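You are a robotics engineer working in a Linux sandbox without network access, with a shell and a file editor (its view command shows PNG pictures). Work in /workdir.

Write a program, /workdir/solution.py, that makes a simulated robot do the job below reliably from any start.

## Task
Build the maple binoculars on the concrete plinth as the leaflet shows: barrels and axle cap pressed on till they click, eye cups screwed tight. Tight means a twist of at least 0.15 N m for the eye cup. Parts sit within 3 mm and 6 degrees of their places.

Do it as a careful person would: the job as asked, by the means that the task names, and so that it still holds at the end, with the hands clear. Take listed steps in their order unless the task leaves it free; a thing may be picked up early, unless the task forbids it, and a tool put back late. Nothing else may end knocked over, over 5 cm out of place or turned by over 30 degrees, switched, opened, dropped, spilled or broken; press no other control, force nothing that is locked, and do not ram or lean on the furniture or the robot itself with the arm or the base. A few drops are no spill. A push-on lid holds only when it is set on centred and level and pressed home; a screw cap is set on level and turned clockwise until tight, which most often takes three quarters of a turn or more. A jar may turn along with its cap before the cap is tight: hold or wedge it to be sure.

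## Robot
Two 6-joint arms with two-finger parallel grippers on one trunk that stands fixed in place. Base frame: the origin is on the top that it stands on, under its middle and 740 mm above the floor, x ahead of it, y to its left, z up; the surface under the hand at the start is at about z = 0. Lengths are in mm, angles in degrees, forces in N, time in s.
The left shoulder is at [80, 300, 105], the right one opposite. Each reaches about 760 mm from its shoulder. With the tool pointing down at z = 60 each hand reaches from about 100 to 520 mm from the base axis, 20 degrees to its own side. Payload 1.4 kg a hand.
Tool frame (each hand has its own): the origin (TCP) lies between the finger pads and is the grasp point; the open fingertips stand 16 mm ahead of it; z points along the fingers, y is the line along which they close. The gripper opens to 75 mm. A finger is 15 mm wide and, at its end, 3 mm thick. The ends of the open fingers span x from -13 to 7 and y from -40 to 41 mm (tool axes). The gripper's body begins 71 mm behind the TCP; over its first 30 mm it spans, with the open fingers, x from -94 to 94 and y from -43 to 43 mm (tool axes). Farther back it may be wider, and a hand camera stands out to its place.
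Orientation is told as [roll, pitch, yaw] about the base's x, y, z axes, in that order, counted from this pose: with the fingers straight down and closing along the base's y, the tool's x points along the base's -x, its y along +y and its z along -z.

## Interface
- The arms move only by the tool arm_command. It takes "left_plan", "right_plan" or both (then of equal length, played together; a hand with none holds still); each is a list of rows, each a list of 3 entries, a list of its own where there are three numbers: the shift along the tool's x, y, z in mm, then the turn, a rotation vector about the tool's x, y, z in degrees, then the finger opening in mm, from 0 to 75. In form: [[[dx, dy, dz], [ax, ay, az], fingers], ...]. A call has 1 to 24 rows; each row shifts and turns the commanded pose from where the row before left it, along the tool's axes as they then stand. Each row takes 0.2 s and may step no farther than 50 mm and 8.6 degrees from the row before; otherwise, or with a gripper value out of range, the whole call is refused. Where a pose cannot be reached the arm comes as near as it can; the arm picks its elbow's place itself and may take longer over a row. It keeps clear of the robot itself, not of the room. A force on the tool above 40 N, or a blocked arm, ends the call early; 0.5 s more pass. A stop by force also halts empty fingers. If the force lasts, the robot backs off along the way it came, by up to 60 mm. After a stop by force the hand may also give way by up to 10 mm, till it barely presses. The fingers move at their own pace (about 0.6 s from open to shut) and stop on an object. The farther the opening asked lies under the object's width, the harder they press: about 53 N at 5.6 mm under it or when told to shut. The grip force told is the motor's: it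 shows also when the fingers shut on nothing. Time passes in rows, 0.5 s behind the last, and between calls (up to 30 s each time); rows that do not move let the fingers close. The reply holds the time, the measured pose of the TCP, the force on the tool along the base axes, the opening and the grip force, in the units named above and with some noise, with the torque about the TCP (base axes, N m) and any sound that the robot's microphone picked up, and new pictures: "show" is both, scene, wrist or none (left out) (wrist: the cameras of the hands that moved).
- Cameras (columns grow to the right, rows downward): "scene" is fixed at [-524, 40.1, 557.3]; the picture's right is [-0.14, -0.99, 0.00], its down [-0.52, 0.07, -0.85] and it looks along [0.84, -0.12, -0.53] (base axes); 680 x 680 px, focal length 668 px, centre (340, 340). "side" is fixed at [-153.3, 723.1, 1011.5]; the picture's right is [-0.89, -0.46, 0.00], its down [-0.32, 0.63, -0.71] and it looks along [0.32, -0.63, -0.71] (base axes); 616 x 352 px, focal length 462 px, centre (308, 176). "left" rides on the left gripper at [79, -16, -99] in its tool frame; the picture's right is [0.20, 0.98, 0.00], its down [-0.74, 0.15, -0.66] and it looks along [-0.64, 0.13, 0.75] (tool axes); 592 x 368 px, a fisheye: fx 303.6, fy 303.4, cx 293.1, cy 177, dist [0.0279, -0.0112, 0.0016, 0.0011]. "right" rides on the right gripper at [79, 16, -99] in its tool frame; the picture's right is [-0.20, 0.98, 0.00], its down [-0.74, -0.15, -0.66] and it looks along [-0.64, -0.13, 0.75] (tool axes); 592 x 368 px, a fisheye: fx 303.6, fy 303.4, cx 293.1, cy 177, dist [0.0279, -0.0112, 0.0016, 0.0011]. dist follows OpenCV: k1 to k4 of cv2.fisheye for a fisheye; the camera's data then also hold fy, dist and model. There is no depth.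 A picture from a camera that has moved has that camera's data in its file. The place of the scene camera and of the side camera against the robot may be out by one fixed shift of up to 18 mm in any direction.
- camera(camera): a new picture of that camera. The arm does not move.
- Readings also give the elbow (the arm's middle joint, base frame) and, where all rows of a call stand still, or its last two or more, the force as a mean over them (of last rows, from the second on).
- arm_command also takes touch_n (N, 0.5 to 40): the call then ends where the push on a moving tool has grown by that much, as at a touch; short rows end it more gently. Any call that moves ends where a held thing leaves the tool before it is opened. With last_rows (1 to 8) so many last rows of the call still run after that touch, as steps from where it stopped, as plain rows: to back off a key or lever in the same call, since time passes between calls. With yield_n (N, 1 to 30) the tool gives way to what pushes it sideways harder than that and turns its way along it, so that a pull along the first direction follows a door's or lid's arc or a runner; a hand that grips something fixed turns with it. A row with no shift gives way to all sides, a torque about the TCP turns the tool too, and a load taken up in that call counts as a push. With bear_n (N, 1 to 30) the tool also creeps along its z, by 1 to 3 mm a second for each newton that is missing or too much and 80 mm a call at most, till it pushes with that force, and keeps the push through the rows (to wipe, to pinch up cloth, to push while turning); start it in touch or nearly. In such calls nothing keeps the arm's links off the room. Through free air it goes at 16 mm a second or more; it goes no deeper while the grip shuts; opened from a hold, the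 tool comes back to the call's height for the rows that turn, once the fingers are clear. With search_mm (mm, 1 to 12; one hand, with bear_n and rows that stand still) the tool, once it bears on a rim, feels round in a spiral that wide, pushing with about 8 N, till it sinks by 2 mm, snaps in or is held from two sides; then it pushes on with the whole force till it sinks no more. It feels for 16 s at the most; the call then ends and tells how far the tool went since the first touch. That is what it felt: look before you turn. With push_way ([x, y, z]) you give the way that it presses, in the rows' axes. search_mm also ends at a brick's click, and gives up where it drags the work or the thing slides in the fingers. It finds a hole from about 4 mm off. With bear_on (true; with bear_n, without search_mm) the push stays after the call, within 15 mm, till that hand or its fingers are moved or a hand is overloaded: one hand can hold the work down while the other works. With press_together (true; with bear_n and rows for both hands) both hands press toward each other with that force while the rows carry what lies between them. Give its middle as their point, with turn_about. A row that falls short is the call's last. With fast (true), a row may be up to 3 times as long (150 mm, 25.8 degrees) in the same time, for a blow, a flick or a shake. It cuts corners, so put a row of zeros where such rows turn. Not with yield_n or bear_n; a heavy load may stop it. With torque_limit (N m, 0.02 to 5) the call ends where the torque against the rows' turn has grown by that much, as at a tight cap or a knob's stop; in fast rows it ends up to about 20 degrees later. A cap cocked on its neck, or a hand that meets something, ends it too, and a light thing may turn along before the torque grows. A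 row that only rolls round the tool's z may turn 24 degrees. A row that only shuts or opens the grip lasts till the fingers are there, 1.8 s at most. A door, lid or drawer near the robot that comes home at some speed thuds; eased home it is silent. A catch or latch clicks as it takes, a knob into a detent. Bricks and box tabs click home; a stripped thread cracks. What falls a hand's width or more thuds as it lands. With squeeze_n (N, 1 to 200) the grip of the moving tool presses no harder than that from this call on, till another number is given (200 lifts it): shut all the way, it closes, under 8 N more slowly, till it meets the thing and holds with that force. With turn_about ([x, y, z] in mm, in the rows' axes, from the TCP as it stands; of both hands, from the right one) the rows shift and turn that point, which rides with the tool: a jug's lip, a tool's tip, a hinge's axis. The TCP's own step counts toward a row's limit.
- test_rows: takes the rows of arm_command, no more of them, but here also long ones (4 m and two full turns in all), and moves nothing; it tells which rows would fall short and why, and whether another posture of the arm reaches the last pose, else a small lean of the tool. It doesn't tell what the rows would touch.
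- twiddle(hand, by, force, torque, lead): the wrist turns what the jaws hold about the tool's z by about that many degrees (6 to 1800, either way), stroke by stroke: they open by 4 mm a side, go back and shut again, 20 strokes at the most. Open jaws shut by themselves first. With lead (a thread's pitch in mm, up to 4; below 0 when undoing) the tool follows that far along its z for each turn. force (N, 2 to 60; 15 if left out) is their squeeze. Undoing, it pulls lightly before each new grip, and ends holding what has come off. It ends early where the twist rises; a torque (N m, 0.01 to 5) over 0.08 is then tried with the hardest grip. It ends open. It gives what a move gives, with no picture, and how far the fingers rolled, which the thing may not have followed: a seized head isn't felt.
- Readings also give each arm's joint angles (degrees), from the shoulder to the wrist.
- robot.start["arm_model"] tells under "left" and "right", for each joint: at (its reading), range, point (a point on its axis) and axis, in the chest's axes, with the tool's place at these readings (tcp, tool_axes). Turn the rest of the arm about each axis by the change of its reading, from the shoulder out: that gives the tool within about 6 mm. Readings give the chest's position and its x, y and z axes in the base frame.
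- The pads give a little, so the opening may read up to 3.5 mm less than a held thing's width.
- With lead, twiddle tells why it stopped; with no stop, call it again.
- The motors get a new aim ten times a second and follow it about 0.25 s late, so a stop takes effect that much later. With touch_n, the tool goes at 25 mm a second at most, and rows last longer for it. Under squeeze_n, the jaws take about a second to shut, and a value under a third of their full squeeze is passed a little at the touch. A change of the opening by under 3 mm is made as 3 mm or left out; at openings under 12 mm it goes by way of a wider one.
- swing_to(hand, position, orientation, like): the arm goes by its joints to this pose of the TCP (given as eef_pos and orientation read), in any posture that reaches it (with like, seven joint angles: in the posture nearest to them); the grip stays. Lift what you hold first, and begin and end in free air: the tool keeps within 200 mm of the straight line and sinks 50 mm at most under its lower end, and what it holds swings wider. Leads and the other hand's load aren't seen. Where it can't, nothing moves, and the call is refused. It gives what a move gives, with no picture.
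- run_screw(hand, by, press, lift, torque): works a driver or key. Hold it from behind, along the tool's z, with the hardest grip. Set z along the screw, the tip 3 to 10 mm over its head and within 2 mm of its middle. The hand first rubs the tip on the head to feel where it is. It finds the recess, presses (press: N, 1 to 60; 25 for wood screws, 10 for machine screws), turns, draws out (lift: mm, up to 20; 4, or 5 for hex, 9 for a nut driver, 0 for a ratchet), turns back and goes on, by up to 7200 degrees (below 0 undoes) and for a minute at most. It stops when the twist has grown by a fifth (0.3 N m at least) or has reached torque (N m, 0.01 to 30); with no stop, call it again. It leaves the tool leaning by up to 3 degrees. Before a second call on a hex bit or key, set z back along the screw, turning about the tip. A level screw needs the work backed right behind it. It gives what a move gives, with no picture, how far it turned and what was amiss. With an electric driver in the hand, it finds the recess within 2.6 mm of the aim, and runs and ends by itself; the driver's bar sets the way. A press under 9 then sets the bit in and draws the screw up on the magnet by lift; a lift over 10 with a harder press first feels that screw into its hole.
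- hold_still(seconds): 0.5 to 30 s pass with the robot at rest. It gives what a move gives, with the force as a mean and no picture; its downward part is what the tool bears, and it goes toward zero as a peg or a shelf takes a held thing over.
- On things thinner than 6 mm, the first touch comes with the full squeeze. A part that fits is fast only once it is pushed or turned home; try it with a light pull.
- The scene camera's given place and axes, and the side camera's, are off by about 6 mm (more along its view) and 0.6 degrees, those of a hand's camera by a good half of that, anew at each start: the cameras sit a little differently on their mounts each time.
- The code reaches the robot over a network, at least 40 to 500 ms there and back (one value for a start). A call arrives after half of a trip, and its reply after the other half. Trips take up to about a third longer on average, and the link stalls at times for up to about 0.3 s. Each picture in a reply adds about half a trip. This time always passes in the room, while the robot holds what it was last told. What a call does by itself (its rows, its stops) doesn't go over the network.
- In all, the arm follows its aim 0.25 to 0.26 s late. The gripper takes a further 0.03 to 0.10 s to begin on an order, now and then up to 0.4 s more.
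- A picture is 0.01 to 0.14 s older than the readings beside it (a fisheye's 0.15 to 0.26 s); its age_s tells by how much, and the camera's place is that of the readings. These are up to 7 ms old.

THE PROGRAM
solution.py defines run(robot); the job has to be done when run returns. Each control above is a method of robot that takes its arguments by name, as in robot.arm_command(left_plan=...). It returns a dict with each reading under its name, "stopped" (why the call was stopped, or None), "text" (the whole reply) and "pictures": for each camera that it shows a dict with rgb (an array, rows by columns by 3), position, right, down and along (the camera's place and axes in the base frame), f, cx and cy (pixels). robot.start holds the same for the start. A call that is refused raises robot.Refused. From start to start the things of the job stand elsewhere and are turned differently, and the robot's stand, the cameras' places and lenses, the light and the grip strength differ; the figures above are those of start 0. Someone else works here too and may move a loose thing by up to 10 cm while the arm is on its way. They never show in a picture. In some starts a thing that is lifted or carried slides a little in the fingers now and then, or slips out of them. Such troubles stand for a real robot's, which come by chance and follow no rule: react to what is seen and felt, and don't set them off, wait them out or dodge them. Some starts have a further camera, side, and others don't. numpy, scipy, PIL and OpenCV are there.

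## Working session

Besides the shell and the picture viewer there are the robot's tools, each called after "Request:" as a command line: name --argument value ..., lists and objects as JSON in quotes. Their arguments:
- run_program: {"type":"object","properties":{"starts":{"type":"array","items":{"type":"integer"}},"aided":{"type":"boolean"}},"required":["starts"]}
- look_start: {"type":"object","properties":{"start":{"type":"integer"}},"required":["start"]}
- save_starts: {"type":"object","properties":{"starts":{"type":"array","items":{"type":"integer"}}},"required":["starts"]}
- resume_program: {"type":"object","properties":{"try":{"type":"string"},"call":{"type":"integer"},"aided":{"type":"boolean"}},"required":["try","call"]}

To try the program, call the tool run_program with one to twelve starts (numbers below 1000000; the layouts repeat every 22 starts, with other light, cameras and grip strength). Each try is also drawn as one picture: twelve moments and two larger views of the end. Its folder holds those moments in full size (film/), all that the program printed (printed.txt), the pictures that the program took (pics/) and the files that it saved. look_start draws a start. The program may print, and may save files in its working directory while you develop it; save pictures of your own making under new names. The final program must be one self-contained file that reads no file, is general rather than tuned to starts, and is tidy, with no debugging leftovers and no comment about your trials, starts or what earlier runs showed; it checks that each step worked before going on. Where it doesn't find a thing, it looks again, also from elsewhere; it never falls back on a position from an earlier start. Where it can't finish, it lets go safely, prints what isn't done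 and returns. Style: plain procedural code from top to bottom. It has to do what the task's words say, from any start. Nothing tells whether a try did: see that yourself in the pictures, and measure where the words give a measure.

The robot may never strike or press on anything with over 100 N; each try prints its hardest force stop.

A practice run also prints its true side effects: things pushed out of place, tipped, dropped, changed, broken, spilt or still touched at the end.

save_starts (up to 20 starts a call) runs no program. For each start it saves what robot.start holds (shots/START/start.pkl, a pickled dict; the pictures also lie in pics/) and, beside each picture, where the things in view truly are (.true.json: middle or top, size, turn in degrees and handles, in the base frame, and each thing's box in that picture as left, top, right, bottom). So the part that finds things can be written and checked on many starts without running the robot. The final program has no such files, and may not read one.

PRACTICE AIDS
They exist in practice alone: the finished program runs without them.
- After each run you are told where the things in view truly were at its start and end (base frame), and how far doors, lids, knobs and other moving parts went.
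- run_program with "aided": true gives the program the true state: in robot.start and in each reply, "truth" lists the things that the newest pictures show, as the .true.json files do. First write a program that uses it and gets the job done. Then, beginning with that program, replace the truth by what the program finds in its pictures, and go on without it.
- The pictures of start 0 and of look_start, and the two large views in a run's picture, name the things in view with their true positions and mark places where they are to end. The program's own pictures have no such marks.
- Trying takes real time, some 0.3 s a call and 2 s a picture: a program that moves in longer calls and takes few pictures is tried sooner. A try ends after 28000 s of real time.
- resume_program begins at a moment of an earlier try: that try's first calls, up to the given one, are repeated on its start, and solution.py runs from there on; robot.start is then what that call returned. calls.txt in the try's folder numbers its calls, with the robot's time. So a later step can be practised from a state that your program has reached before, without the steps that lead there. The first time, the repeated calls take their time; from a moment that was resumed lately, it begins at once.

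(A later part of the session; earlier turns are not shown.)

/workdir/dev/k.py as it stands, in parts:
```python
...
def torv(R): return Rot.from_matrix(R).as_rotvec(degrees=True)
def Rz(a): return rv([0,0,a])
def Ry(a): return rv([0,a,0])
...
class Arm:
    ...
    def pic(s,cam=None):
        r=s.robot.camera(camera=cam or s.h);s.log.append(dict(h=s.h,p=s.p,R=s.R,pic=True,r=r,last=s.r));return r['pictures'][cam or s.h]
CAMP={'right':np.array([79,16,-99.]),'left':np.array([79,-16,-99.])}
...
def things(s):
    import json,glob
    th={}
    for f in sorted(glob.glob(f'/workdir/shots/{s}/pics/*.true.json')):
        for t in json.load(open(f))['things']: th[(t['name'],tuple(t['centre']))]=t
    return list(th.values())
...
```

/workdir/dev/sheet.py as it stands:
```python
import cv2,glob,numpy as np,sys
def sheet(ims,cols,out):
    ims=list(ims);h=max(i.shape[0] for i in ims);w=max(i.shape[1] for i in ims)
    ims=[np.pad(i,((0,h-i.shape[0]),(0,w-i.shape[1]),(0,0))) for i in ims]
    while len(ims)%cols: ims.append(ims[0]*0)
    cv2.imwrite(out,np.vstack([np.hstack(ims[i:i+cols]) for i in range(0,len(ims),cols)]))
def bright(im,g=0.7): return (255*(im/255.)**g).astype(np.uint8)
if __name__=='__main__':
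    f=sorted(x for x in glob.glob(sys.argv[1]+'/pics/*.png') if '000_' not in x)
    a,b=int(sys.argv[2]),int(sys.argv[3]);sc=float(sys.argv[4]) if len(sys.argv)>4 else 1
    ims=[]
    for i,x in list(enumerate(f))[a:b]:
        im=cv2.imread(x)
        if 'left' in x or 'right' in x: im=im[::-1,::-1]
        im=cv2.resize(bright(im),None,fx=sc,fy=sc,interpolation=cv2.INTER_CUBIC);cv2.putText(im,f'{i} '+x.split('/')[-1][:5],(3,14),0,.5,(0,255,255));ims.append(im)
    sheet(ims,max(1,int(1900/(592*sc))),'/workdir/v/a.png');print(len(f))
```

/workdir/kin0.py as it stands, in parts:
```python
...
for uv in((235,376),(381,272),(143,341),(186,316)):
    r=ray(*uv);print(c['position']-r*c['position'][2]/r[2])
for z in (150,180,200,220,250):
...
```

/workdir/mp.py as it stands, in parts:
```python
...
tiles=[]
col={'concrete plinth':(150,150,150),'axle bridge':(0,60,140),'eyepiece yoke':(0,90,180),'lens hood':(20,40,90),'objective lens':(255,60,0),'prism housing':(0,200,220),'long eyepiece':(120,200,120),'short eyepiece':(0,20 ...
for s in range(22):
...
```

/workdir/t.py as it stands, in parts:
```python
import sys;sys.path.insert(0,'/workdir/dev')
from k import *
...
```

View /workdir/v/a.png

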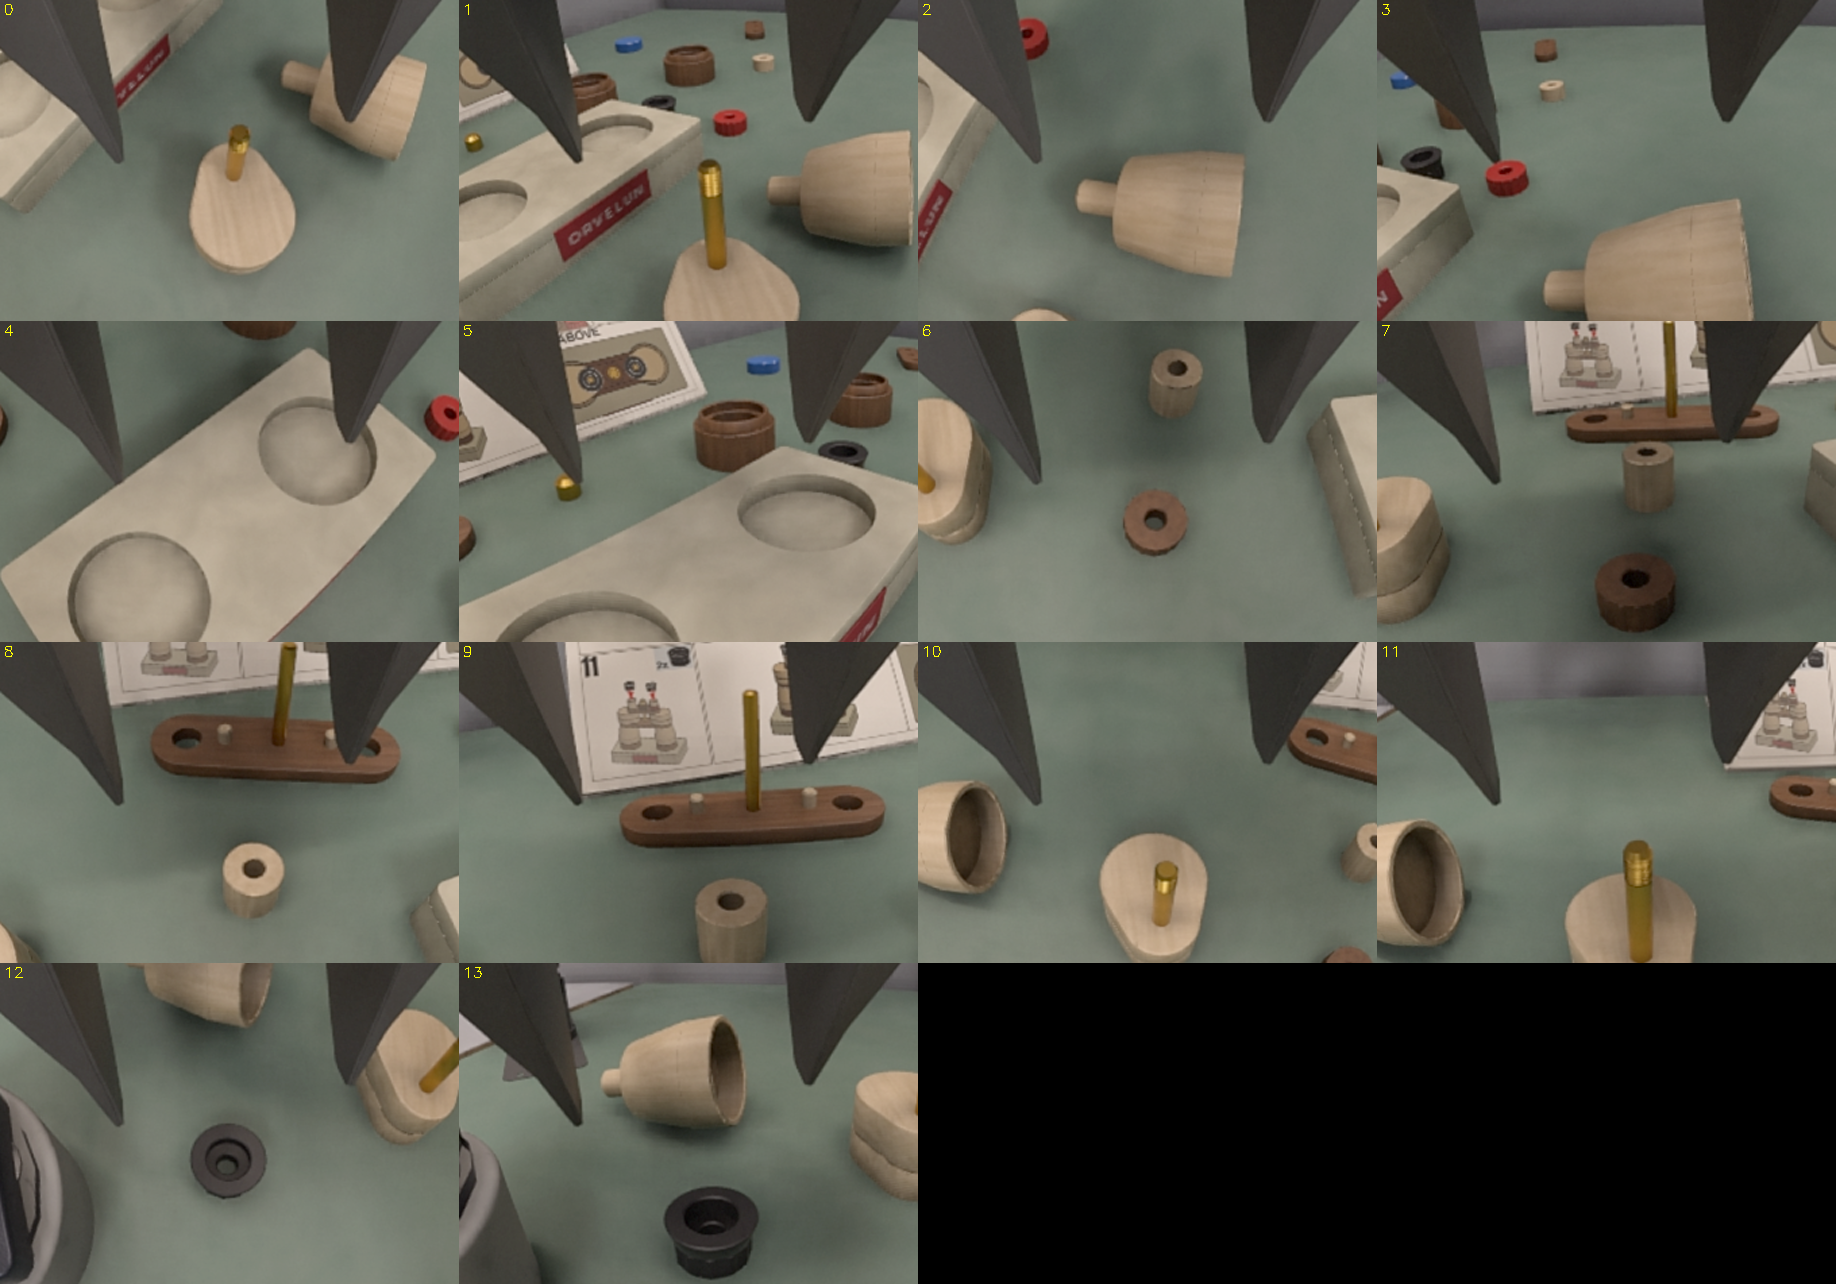

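```bash
mkdir -p /workdir/src; cd /workdir
cat > dev/fit0.py <<'E'
import sys;sys.path.insert(0,'/workdir/dev')
from k import *
def pose(R=None,p=(0,0,0)):
    T=np.eye(4);T[:3,3]=p
    if R is not None:T[:3,:3]=R
    return T
inv=np.linalg.inv
def app(T,P): return P@T[:3,:3].T+T[:3,3]
def campose(pic):
    M=np.array([pic['right'],pic['down'],pic['along']]).T;u,_,v=np.linalg.svd(M)
    return pose(u@v,pic['position'])
def proj(pic,P):
    r=np.hypot(P[...,0],P[...,1])+1e-9
    if 'dist' in pic:
        t=np.arctan2(r,P[...,2]);k=pic['dist'];t2=t*t;s=t*(1+t2*(k[0]+t2*(k[1]+t2*(k[2]+t2*k[3]))))/r
    else: s=1/np.maximum(P[...,2],1)
    return np.stack([pic['f']*s*P[...,0]+pic['cx'],pic.get('fy',pic['f'])*s*P[...,1]+pic['cy']],-1)
def unproj(pic,uv):
    uv=np.asarray(uv,float);x=(uv[...,0]-pic['cx'])/pic['f'];y=(uv[...,1]-pic['cy'])/pic.get('fy',pic['f']);d=np.hypot(x,y)+1e-9
    if 'dist' in pic:
        k=pic['dist'];t=d.copy()
        for _ in range(6): t2=t*t;t=d/(1+t2*(k[0]+t2*(k[1]+t2*(k[2]+t2*k[3]))))
    else: t=np.arctan(d)
    return np.stack([np.sin(t)*x/d,np.sin(t)*y/d,np.cos(t)],-1)
G=dict(pl_x=95,pl_y=45,pl_c=3,pl_h=32,S=52,rec_r=29.5,rec_z=23,
 ho_r=28,ho_z=24,ho_r2=24,ho_h=33,ho_r3=21.5,ho_z2=26,ho_r4=18.5,le_r=20.5,le_h=15,
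 ba_r=28,ba_z1=17,ba_r1=28,ba_z2=54,ba_r2=20,ba_r3=7.5,ba_h=75,ba_r4=24.5,ba_z4=18,
 br_r=20.5,br_x=52.5,br_h=11,br_s=52,br_hr=8.5,dw_x=26,dw_r=3.5,dw_h=20,ax_r=4,ax_h=74,
 pr_r=24,pr_x=20,pr_r2=16,pr_h=30,pin_x=20,pin_r=4,pin_h=78,yo_r=15,yo_x=32,yo_h=11,yo_s=32,yo_hr=5,
 fo_r=13,fo_h=13,fo_hr=5,di_r=13,di_h=12,di_hr=5,lo_r=12,lo_h=26,lo_hr=5,sh_r=12,sh_h=14,sh_hr=5,
 cu_r=13,cu_z=14,cu_r2=15.5,cu_h=18,cu_r3=9,cu_z3=10,cu_r4=5,ca_r=9,ca_z=11,ca_r2=6,ca_h=14)
def models(g):
    globals().update({'_'+k:v for k,v in g.items()})
    C=lambda x=0:[(x,0,0)]
    cyl=lambda r,z0,z1,x=0,s=1:(s,C(x),[(z0,r),(z1,r)])
    g=type('o',(),g)
    ring=lambda r,h,hr:[cyl(r,0,h),cyl(hr,0,h,s=-1)]
    return {
    'concrete plinth':[(1,[(i*(g.pl_x-g.pl_c),j*(g.pl_y-g.pl_c),0) for i,j in((1,1),(-1,1),(-1,-1),(1,-1))],[(0,g.pl_c),(g.pl_h,g.pl_c)])]+[cyl(g.rec_r,g.rec_z,g.pl_h,x,-1) for x in(g.S,-g.S)],
    'lens hood':[(1,C(),[(0,g.ho_r),(g.ho_z,g.ho_r),(g.ho_z,g.ho_r2),(g.ho_h,g.ho_r2)]),(-1,C(),[(0,g.ho_r4),(g.ho_z2,g.ho_r4),(g.ho_z2,g.ho_r3),(g.ho_h,g.ho_r3)])],
    'objective lens':[cyl(g.le_r,0,g.le_h)],
    'maple barrel':[(1,C(),[(0,g.ba_r),(g.ba_z1,g.ba_r1),(g.ba_z2,g.ba_r2),(g.ba_z2,g.ba_r3),(g.ba_h,g.ba_r3)]),cyl(g.ba_r4,0,g.ba_z4,s=-1)],
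    'axle bridge':[(1,[(g.br_x,0,0),(-g.br_x,0,0)],[(0,g.br_r),(g.br_h,g.br_r)]),cyl(g.ax_r,g.br_h,g.ax_h)]+[cyl(g.dw_r,g.br_h,g.dw_h,x) for x in(g.dw_x,-g.dw_x)]+[cyl(g.br_hr,0,g.br_h,x,-1) for x in(g.br_s,-g.br_s)],
    'prism housing':[(1,[(0,0,g.pr_r-g.pr_r2),(g.pr_x,0,0)],[(0,g.pr_r2),(g.pr_h,g.pr_r2)]),cyl(g.pin_r,g.pr_h,g.pin_h,g.pin_x)],
    'eyepiece yoke':[(1,[(g.yo_x,0,0),(-g.yo_x,0,0)],[(0,g.yo_r),(g.yo_h,g.yo_r)])]+[cyl(g.yo_hr,0,g.yo_h,x,-1) for x in(g.yo_s,0,-g.yo_s)],
    'focus ring':ring(g.fo_r,g.fo_h,g.fo_hr),'dioptre ring':ring(g.di_r,g.di_h,g.di_hr),'long eyepiece':ring(g.lo_r,g.lo_h,g.lo_hr),'short eyepiece':ring(g.sh_r,g.sh_h,g.sh_hr),
    'eye cup':[(1,C(),[(0,g.cu_r),(g.cu_z,g.cu_r),(g.cu_z,g.cu_r2),(g.cu_h,g.cu_r2)]),(-1,C(),[(0,g.cu_r4),(g.cu_z3,g.cu_r4),(g.cu_z3,g.cu_r3),(g.cu_h,g.cu_r3)])],
    'cap':[(1,C(),[(0,g.ca_r),(g.ca_z,g.ca_r),(g.ca_h,g.ca_r2)])]}
ANG=np.arange(72)*np.pi/36;NRM=np.stack([np.cos(ANG),np.sin(ANG)],1)
def support(D,n):
    D=np.array(D,float);h=n@D[:,:2].T+D[:,2];i=h.argmax(1);return D[i,:2]+n*D[i,2:],h.max(1)
def outline(D,n=48):
    a=(np.arange(n)+.5)*2*np.pi/n;N=np.stack([np.cos(a),np.sin(a)],1);P,_=support(D,N)
    if len(D)==1: return P,N
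    Ps,Ns=[P],[N];D=np.array(D,float)
    for i in range(len(D)):
        A,B=D[i],D[(i+1)%len(D)];e=B[:2]-A[:2];L=np.linalg.norm(e);e/=L;s=(A[2]-B[2])/L;nn=e*s+np.array([e[1],-e[0]])*np.sqrt(1-s*s)
        t=((np.arange(24 if L>50 else 6)+.5)/(24 if L>50 else 6))[:,None]
        Ps.append((A[:2]+nn*A[2])*(1-t)+(B[:2]+nn*B[2])*t);Ns.append(np.tile(nn,(len(t),1)))
    if len(D)==4: Ps[0],Ns[0]=P[::4],N[::4]
    return np.vstack(Ps),np.vstack(Ns)
def edges(model,eye):
    P,T=[],[]
    for s,D,prof in model:
        o,n=outline(D,48 if len(D)>1 or prof[0][1]>8 else 16)
        for z,r in prof:
            P.append(np.c_[o+n*r,np.full(len(o),z)]);T.append(np.c_[-n[:,1],n[:,0],np.zeros(len(o))])
        if s<0: continue
        for (z0,r0),(z1,r1) in zip(prof,prof[1:]):
            if z1-z0<1.5: continue
            c,h=support(D,NRM);sl=(r1-r0)/(z1-z0)
            f=NRM@eye[:2]-h-r0-sl*(eye[2]-z0)
            t=((np.arange(6)+.5)/6)[:,None]
            for sg in(1,-1):
                i=np.nonzero((sg*f>0)&(sg*np.roll(f,-1)<=0))[0]
                if len(i)==0: P.append(np.full((6,3),np.nan));T.append(np.ones((6,3)));continue
                i=i[0];a=ANG[i]+np.pi/36*f[i]/(f[i]-f[(i+1)%72]);nn=np.array([[np.cos(a),np.sin(a)]]);c0=support(D,nn)[0][0]
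                A=np.r_[c0+nn[0]*r0,z0];B=np.r_[c0+nn[0]*r1,z1];P.append(A*(1-t)+B*t);T.append(np.tile((B-A)/np.linalg.norm(B-A),(6,1)))
    return np.vstack(P),np.vstack(T)
def inside(model,P):
    out=np.zeros(P.shape[:-1],bool)
    for s,D,prof in model:
        pr=np.array(prof,float);z=P[...,2]
        d=np.hypot(P[...,0]-D[0][0],P[...,1]-D[0][1])-D[0][2] if len(D)==1 else (P[...,:2]@NRM.T-support(D,NRM)[1]).max(-1)
        m=(d<np.interp(z,pr[:,0]+1e-3*np.arange(len(pr)),pr[:,1])-.05*s)&(z>pr[0,0]+.05*s)&(z<pr[-1,0]-.05*s)
        out=out|m if s>0 else out&~m
    return out
STEPS=np.r_[.4,1,2,3,4.5,np.arange(6,90,2.5)]
def visible(model,P,eye):
    ok=np.isfinite(P).all(1);P=np.nan_to_num(P);d=eye-P;d/=np.linalg.norm(d,axis=1)[:,None]
    return ok&~inside(model,P[:,None]+d[:,None]*STEPS[:,None]).any(1)
def partpose(name,x):
    if name=='maple barrel': return pose(Rz(x[2])@Ry(x[3]),[x[0],x[1],x[4]])@pose(p=[0,0,-37.5])
    return pose(Rz(x[2]),[x[0],x[1],0])@pose(p=[-6 if name=='prism housing' else 0,0,0])
def prep(pic):
    pic['L']=cv2.GaussianBlur(np.sqrt(pic['rgb'].astype(np.float32)+6),(0,0),.5);return pic
def profile(pic,uv,nn,R):
    s=np.arange(-R-1,R+1.01,.5);tt=np.c_[-nn[:,1],nn[:,0]];acc=0
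    for o in(-1,0,1):
        Q=(uv[:,None]+nn[:,None]*s[:,None]+tt[:,None]*o).astype(np.float32);acc=acc+cv2.remap(pic['L'],Q[...,0],Q[...,1],cv2.INTER_LINEAR,borderMode=cv2.BORDER_REPLICATE)
    d=(acc[:,2:]-acc[:,:-2])/3;m=d.mean(-1,keepdims=True)
    return s[1:-1],np.sqrt((m*m)[...,0]+2*((d-m)**2).sum(-1))
def peaks(s,g,sig):
    w=g*np.exp(-.5*(s/sig)**2);pk=(g[:,1:-1]>=g[:,:-2])&(g[:,1:-1]>g[:,2:]);w=w[:,1:-1]*pk;i=w.argmax(1)+1;k=np.arange(len(i))
    a,b,c=g[k,i-1],g[k,i],g[k,i+1]
    return s[i]+.25*(a-c)/np.minimum(a-2*b+c,-1e-6)*pk.any(1),b*pk.any(1)
E
cat > dev/ov.py <<'E'
from fit0 import *
from sheet import *
def load(run):
    log=pickle.load(open(f'/workdir/runs/{run}/log.pkl','rb'));out=[]
    for e in log:
        if e.get('pic'):
            p=prep(e['r']['pictures'][e['h']]);p['last']=e['last'];p['h']=e['h'];p['cmd']=(e['p'],e['R']);p['T']=campose(p);out.append(p)
    return out
def world(s): return [(t['name'],[t['centre'][0],t['centre'][1],t['yaw']]+([101,24] if t['tilt'] else [])) for t in things(s)]
def draw(pic,T,W,M,sc=2):
    im=cv2.resize(bright(pic['rgb'][...,::-1]),None,fx=sc,fy=sc,interpolation=cv2.INTER_CUBIC)
    for n,x in W:
        A=inv(T)@partpose(n,x);eye=inv(A)[:3,3];P,_=edges(M[n],eye);P=P[visible(M[n],P,eye)]
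        for u in proj(pic,app(A,P)):
            u=(u+.5)*sc-.5
            if 0<=u[0]<im.shape[1]-1 and 0<=u[1]<im.shape[0]-1: im[int(u[1]+.5),int(u[0]+.5)]=(0,255,255)
    return im[::-1,::-1]
if __name__=='__main__':
    pics=load('006_start0');W=world(0);M=models(G)
    sheet([draw(p,p['T'],W,M,1.5) for p in (pics[6],pics[7],pics[12],pics[14])],2,'/workdir/v/a.png')
E
cd dev; python3 ov.py
```

```text
(no output)
```

View /workdir/v/a.png

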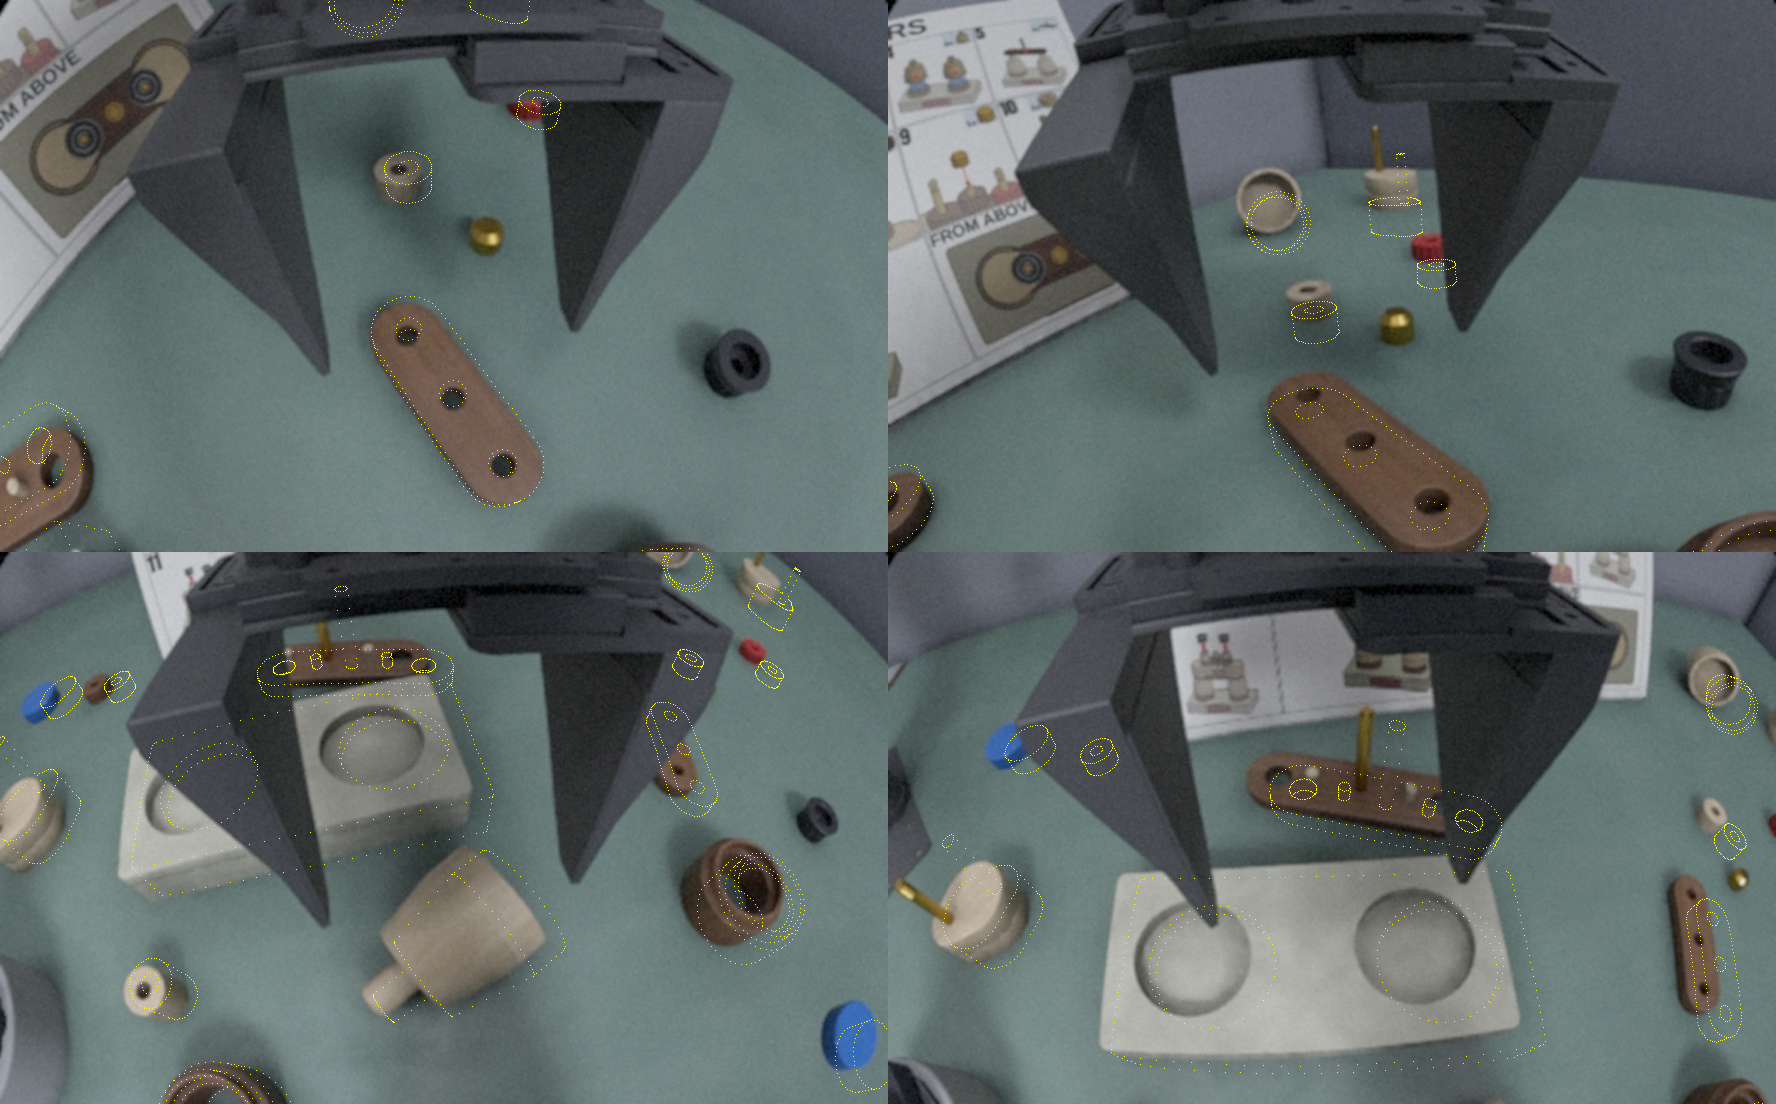

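```bash
cd /workdir/dev; cat > ba.py <<'E'
from ov import *
from scipy.optimize import least_squares
import scipy.sparse as sp
def gmask(pics):
    S=np.array([p['rgb'] for p in pics]).astype(float)
    green=((S[...,1]-S[...,0])/(S.sum(-1)+20)>.035)|(S.mean(-1)>110)
    m=(green.mean(0)<.08).astype(np.uint8);m[:100]=0
    m=cv2.morphologyEx(m,cv2.MORPH_CLOSE,np.ones((3,3)))
    n,l,st,_=cv2.connectedComponentsWithStats(m);m=(l==1+st[1:,4].argmax()).astype(np.uint8)
    return cv2.dilate(m,np.ones((9,9)))>0
def delta(x): return pose(rv(x[3:6]),x[:3])
def collect(pic,T,W,M,mask,occl=True):
    out=[]
    for j,(n,x) in enumerate(W):
        A=inv(T)@partpose(n,x);eye=inv(A)[:3,3]
        if A[2,3]<20 or np.linalg.norm(eye)>700: continue
        P,Tn=edges(M[n],eye);ok=visible(M[n],P,eye);P=np.nan_to_num(P)
        uv=proj(pic,app(A,P));t=proj(pic,app(A,P+.2*Tn))-uv;tl=np.linalg.norm(t,axis=1);t/=tl[:,None]+1e-9
        ok&=(uv[:,0]>6)&(uv[:,0]<585)&(uv[:,1]>4)&(uv[:,1]<362)
        iu=np.clip(uv,0,[591,367]).astype(int);ok&=~mask[iu[:,1],iu[:,0]]
        if ok.sum()>8: out.append((j,np.nonzero(ok)[0],P[ok],uv[ok],np.c_[t[ok,1],-t[ok,0]]))
    return out
def coarse(pic,W,M,mask):
    L=cv2.GaussianBlur(pic['L'],(0,0),1.2);gx=cv2.Sobel(L,-1,1,0)/8;gy=cv2.Sobel(L,-1,0,1)/8
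    J=np.stack([(gx*gx).sum(-1),(gx*gy).sum(-1),(gy*gy).sum(-1)],-1);J[mask]=0
    c=collect(pic,pic['T'],W,M,mask)
    if not c: return pic['T']
    Pc=np.vstack([app(inv(pic['T'])@partpose(*W[j]),P) for j,_,P,_,_ in c]);N=np.vstack([e[4] for e in c]);w=np.concatenate([np.full(len(e[2]),min(1,250/np.linalg.norm((inv(pic['T'])@partpose(*W[e[0]]))[:3,3]))**2) for e in c])
    k=np.random.default_rng(0).permutation(len(Pc))[:500];Pc=Pc[k];N=N[k];w=w[k];NN=np.c_[N[:,0]**2,2*N[:,0]*N[:,1],N[:,1]**2]
    def score(x):
        uv=np.clip(proj(pic,app(delta(x),Pc))+.5,0,[591,367]).astype(int);return (w*np.minimum(np.sqrt(np.abs((J[uv[:,1],uv[:,0]]*NN).sum(1))),.4)).sum()
    rng=np.random.default_rng(1);X=rng.normal(size=(3000,6))*[4,4,4,2.5,2.5,2];X[:,0]-=X[:,4]*1.5;X[:,1]+=X[:,3]*1.5
    for it,sg in enumerate((.4,.25,.15,.08)):
        s=np.array([score(x) for x in X]);B=X[np.argsort(-s)[:20]]
        X=np.vstack([B,np.repeat(B,40,0)+rng.normal(size=(800,6))*np.array([4,4,4,1.5,1.5,1.5])*sg])
    return pic['T']@inv(delta(B[0]))
def measure(pic,T,W,M,mask,R):
    out=[]
    for j,idx,P,uv,N in collect(pic,T,W,M,mask):
        s,g=profile(pic,uv,N,R);d,st=peaks(s,g,R*.6);ok=st>.15
        out.append((j,idx[ok],P[ok],uv[ok]+N[ok]*d[ok,None],N[ok],np.minimum(st[ok],.8)/.8))
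    return out
def refine(pic,T,W,M,mask,Rs=(5,3,2,2)):
    for R in Rs:
        ms=measure(pic,T,W,M,mask,R)
        Pw=np.vstack([app(partpose(*W[m[0]]),m[2]) for m in ms]);U,N,w=(np.concatenate([m[i] for m in ms]) for i in(3,4,5))
        f=lambda x:((proj(pic,app(inv(T@delta(x)),Pw))-U)*N).sum(1)*np.sqrt(w)
        T=T@delta(least_squares(f,np.zeros(6),loss='cauchy',f_scale=R/4).x)
    r=f(np.zeros(6));return T,np.median(np.abs(r)),len(r)
def fixprism(W,flip):
    return [(n,[x[0],x[1],x[2]+180]) if n=='prism housing' and tuple(x[:2]) in flip else (n,x) for n,x in W]
if __name__=='__main__':
    data=[]
    for run,s,flip,sl in(('006_start0',0,[(718,-339)],slice(2,None)),('006_start4',4,[(262,-299)],slice(0,None))):
        pics=load(run)[sl];W=fixprism(world(s),flip);M=models(G);mask=gmask(pics)
        for p in pics:
            T=coarse(p,W,M,mask);p['Tt'],e,n=refine(p,T,W,M,mask);D=inv(p['T'])@p['Tt'];print(D[:3,3],torv(D[:3,:3]),'%.2f'%e,n)
        data.append((pics,W,mask))
    pickle.dump(data,open('/workdir/dev/ba0.pkl','wb'))
E
time python3 ba.py
```

```text
[-4.3  4.4 -1.1] [2.3 1.2 3.3] 0.47 363
[0.7 6.5 2. ] [ 4.2 -0.8  1.9] 0.53 438
[ 8.1 13.9 -1.3] [ 3.7 -0.4  2. ] 0.46 524
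[9.7 3.7 2. ] [ 3.6 -1.   1.7] 0.34 447
[ 2.3 16.  -1.7] [ 4.  -1.3  2.1] 0.45 532
[1.6 5.8 1.3] [ 4.  -1.1  1.5] 0.48 694
[ 6.2 14.2 -1.6] [ 3.4 -0.7  2. ] 0.47 741
[4.9 4.4 3. ] [ 3.7 -0.7  1.8] 0.59 822
[13.4 10.3 -2.7] [ 3.1 -0.4  1.9] 0.51 485
[13.   2.6  1.5] [ 4.  -0.8  2.2] 0.42 435
[-4.9  8.1 -1.4] [ 2.8 -1.3  2.2] 0.57 1626
[-6.7  1.3 -1.4] [ 3.8 -1.   1.4] 0.58 1709
[-7.7  9.1 -2.7] [ 3.8 -1.3  2.1] 0.51 1264
[-9.5  0.4 -3.3] [ 3.6 -1.1  1.2] 0.66 1033
[-6.6  7.3 -0.8] [ 4.1 -1.2  1.5] 0.46 905
[-6.   2.  -2.9] [ 3.6 -1.3  0.9] 0.47 495
[ 1.8 -2.5  5.1] [-1.8  0.3 -1.3] 0.52 1031
[-0.1 -2.6  2.7] [-1.5  0.5 -0.9] 0.56 1615
[ 1.2 -1.3  3.9] [-1.5  0.5 -1.3] 0.52 605
[ 1.1 -1.   1.4] [-1.2  0.4 -0.9] 0.43 921
[ 1.3 -2.4  5. ] [-2.1  0.1 -1.1] 0.50 1119
[ 0.3 -0.2  2.3] [-1.4  0.1 -1.1] 0.53 1272
[ 2.5 -2.8  5.6] [-1.9 -0.5 -1.5] 0.53 1132
[ 1.4 -2.1  2. ] [-1.4 -0.1 -1.8] 0.53 963
[ 3.8 -1.8  2.9] [-1.3 -0.2 -1.9] 0.54 739
[ 2.5 -2.   2.1] [-1.5  0.2 -1.7] 0.48 566
[ 5.2 -3.6  5.1] [-1.5 -1.  -2.1] 0.41 682
[ 3.7 -3.5  3.5] [-1.2 -0.6 -2.4] 0.45 612
[ 4.1 -3.6  8.4] [-1.5 -1.1 -2. ] 0.42 739
[2.3 0.1 3. ] [ 0.3 -0.4 -2.6] 0.43 505
real	0m17.078s
user	0m17.376s
sys	0m0.396s
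```

```bash
cd /workdir/dev; cat > ba2.py <<'E'
from ba import *
import fit0,json
OWN={'concrete plinth':('pl_','S','rec_'),'lens hood':('ho_',),'objective lens':('le_',),'maple barrel':('ba_',),'axle bridge':('br_','dw_','ax_'),'prism housing':('pr_','pin_'),'eyepiece yoke':('yo_',),'focus ring':('fo_',),'dioptre ring':('di_',),'long eyepiece':('lo_',),'short eyepiece':('sh_',),'eye cup':('cu_',),'cap':('ca_',)}
def adjust(data,g,Rs=(3,3,2,2,1.5,1.5),fixg=()):
    keys=[k for k in g if k not in fixg];g0=dict(g)
    W0=[[list(x) for n,x in W] for _,W,_ in data]
    for R in Rs:
        M=models(g);Mk={k:models({**g,k:g[k]+.05}) for k in keys}
        idx={k:i for i,k in enumerate(keys)};n=len(keys);pi={};ci={}
        for a,(pics,W,mask) in enumerate(data):
            for j,(nm,x) in enumerate(W): pi[a,j]=n;n+=len(x)
            for i in range(len(pics)): ci[a,i]=n;n+=6
        H=np.zeros((n,n));b=np.zeros(n);res=[]
        for a,(pics,W,mask) in enumerate(data):
            for i,p in enumerate(pics):
                Ti=inv(p['Tt'])
                for j,ix,P,U,N,w in measure(p,p['Tt'],W,M,mask,R):
                    if len(ix)<5: continue
                    nm,x=W[j];A=Ti@partpose(nm,x);eye=inv(A)[:3,3]
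                    f=lambda A,P:((proj(p,app(A,P))-U)*N).sum(1)
                    r=f(A,P);cols=[];J=[]
                    for k in keys:
                        if k.startswith(OWN[nm]):
                            Pk=edges(Mk[k][nm],eye)[0]
                            J.append(np.clip(np.nan_to_num((f(A,Pk[ix])-r)/.05),-6,6));cols.append(idx[k])
                    for k in range(len(x)):
                        y=list(x);y[k]+=.01
                        if k==2 and nm not in('concrete plinth','maple barrel','axle bridge','prism housing','eyepiece yoke'): continue
                        J.append((f(Ti@partpose(nm,y),P)-r)/.01);cols.append(pi[a,j]+k)
                    for k in range(6): J.append((f(inv(delta(np.eye(6)[k]*.01))@A,P)-r)/.01);cols.append(ci[a,i]+k)
                    J=np.array(J).T;w=w/(1+(r/(R/4))**2)*min(1,200/np.linalg.norm(eye))
                    H[np.ix_(cols,cols)]+=J.T@(J*w[:,None]);b[cols]-=J.T@(r*w);res.append(r)
        for k in keys: H[idx[k],idx[k]]+=.5;b[idx[k]]-=.5*(g[k]-g0[k])
        for (a,j),o in pi.items():
            x=data[a][1][j][1]
            for k in range(len(x)):
                wt=(10 if k<3 else 1) if x[2]!=999 else .01
                H[o+k,o+k]+=wt;b[o+k]-=wt*(x[k]-W0[a][j][k])
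        d=np.linalg.solve(H+1e-3*np.eye(n),b)
        for k in keys: g[k]+=d[idx[k]]
        for (a,j),o in pi.items():
            x=data[a][1][j][1]
            for k in range(len(x)): x[k]+=d[o+k] if x[k]!=999 else 0
        for (a,i),o in ci.items(): data[a][0][i]['Tt']=data[a][0][i]['Tt']@delta(d[o:o+6])
        print(R,np.median(np.abs(np.concatenate(res))),flush=True)
    return g
def hit(p,uv,z):
    d=p['Tt'][:3,:3]@unproj(p,uv);c=p['Tt'][:3,3];return c+d*(z-c[2])/d[2]
if __name__=='__main__':
    data=pickle.load(open('ba0.pkl','rb'))
    p=data[0][0][4]
    c=hit(p,(591-486/1.5,367-236/1.5),7);e=hit(p,(591-737/1.5,367-363/1.5),9);print(c,e)
    data[0][1].append(('cap',[c[0],c[1],999]));data[0][1].append(('eye cup',[e[0],e[1],999]))
    g=adjust(data,dict(G));print({k:round(float(v),1) for k,v in g.items()})
    pickle.dump((data,g),open('ba1.pkl','wb'))
E
time python3 ba2.py
cat > zoom.py <<'E'
from ba import *
def zoom(p,T,nm,x,M,size=300,pad=1.25,dots=True):
    A=inv(T)@(partpose(nm,x) if len(np.shape(x))==1 else x);eye=inv(A)[:3,3];P,_=edges(M[nm],eye);P=P[visible(M[nm],P,eye)];uv=proj(p,app(A,P))
    c=(uv.min(0)+uv.max(0))/2;w=(uv.max(0)-uv.min(0)).max()*pad;s=size/w
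    Mx=np.array([[-s,0,size/2+s*c[0]],[0,-s,size/2+s*c[1]]])
    im=cv2.warpAffine(np.ascontiguousarray(p['rgb'][...,::-1]),Mx,(size,size),flags=cv2.INTER_CUBIC)
    im=bright(np.clip(im*(230/np.percentile(im,99)),0,255),.7)
    if dots:
      for u in uv@Mx[:,:2].T+Mx[:,2]: cv2.circle(im,(int(u[0]+.5),int(u[1]+.5)),1,(255,0,255),-1)
    return im
if __name__=='__main__':
    data,g=pickle.load(open('ba1.pkl','rb'));M=models(g);ims=[]
    for a,i,nm in((0,7,'lens hood'),(0,6,'lens hood'),(0,9,'objective lens'),(1,2,'maple barrel'),(1,13,'maple barrel'),(1,9,'axle bridge'),(0,14,'axle bridge'),(1,1,'prism housing'),(1,0,'prism housing'),(1,7,'prism housing'),(1,13,'eye cup'),(1,12,'eye cup'),(0,1,'cap'),(1,7,'focus ring'),(0,0,'dioptre ring'),(1,4,'concrete plinth')):
        pics,W,_=data[a];p=pics[i];x=min((x for n,x in W if n==nm),key=lambda x:np.linalg.norm((inv(p['Tt'])@partpose(nm,x))[:3,3]))
        ims.append(zoom(p,p['Tt'],nm,x,M,420))
    sheet(ims,4,'/workdir/v/a.png')
E
python3 zoom.py
```

```text
[ 453.3 -287.9    7. ] [ 371.3 -395.     9. ]
3 0.6395480441401065
3 0.40822783141616426
2 0.3240499746711141
2 0.3094716871334653
1.5 0.2899716034720156
1.5 0.283618999553724
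{'pl_x': 95.2, 'pl_y': 45.1, 'pl_c': 4.6, 'pl_h': 31.0, 'S': 52.0, 'rec_r': 28.4, 'rec_z': 21.5, 'ho_r': 27.8, 'ho_z': 24.0, 'ho_r2': 23.6, 'ho_h': 31.6, 'ho_r3': 21.0, 'ho_z2': 24.2, 'ho_r4': 17.8, 'le_r': 20.5, 'le_h': 12.6, 'ba_r': 27.6, 'ba_z1': 16.9, 'ba_r1': 28.5, 'ba_z2': 52.0, 'ba_r2': 21.5, 'ba_r3': 7.8, 'ba_h': 74.0, 'ba_r4': 24.6, 'ba_z4': 15.4, 'br_r': 20.9, 'br_x': 51.7, 'br_h': 8.6, 'br_s': 52.0, 'br_hr': 8.3, 'dw_x': 26.6, 'dw_r': 2.9, 'dw_h': 18.3, 'ax_r': 3.5, 'ax_h': 72.0, 'pr_r': 23.9, 'pr_x': 19.6, 'pr_r2': 16.5, 'pr_h': 30.7, 'pin_x': 20.0, 'pin_r': 3.5, 'pin_h': 77.8, 'yo_r': 14.8, 'yo_x': 32.0, 'yo_h': 9.4, 'yo_s': 32.0, 'yo_hr': 4.3, 'fo_r': 13.1, 'fo_h': 11.8, 'fo_hr': 4.4, 'di_r': 13.0, 'di_h': 10.7, 'di_hr': 3.9, 'lo_r': 12.0, 'lo_h': 24.9, 'lo_hr': 4.2, 'sh_r': 12.2, 'sh_h': 12.7, 'sh_hr': 4.1, 'cu_r': 13.2, 'cu_z': 15.3, 'cu_r2': 15.4, 'cu_h': 16.4, 'cu_r3': 8.9, 'cu_z3': 9.9, 'cu_r4': 4.3, 'ca_r': 7.5, 'ca_z': 9.4, 'ca_r2': 5.3, 'ca_h': 12.5}
real	0m11.051s
user	0m10.490s
sys	0m0.751s
```

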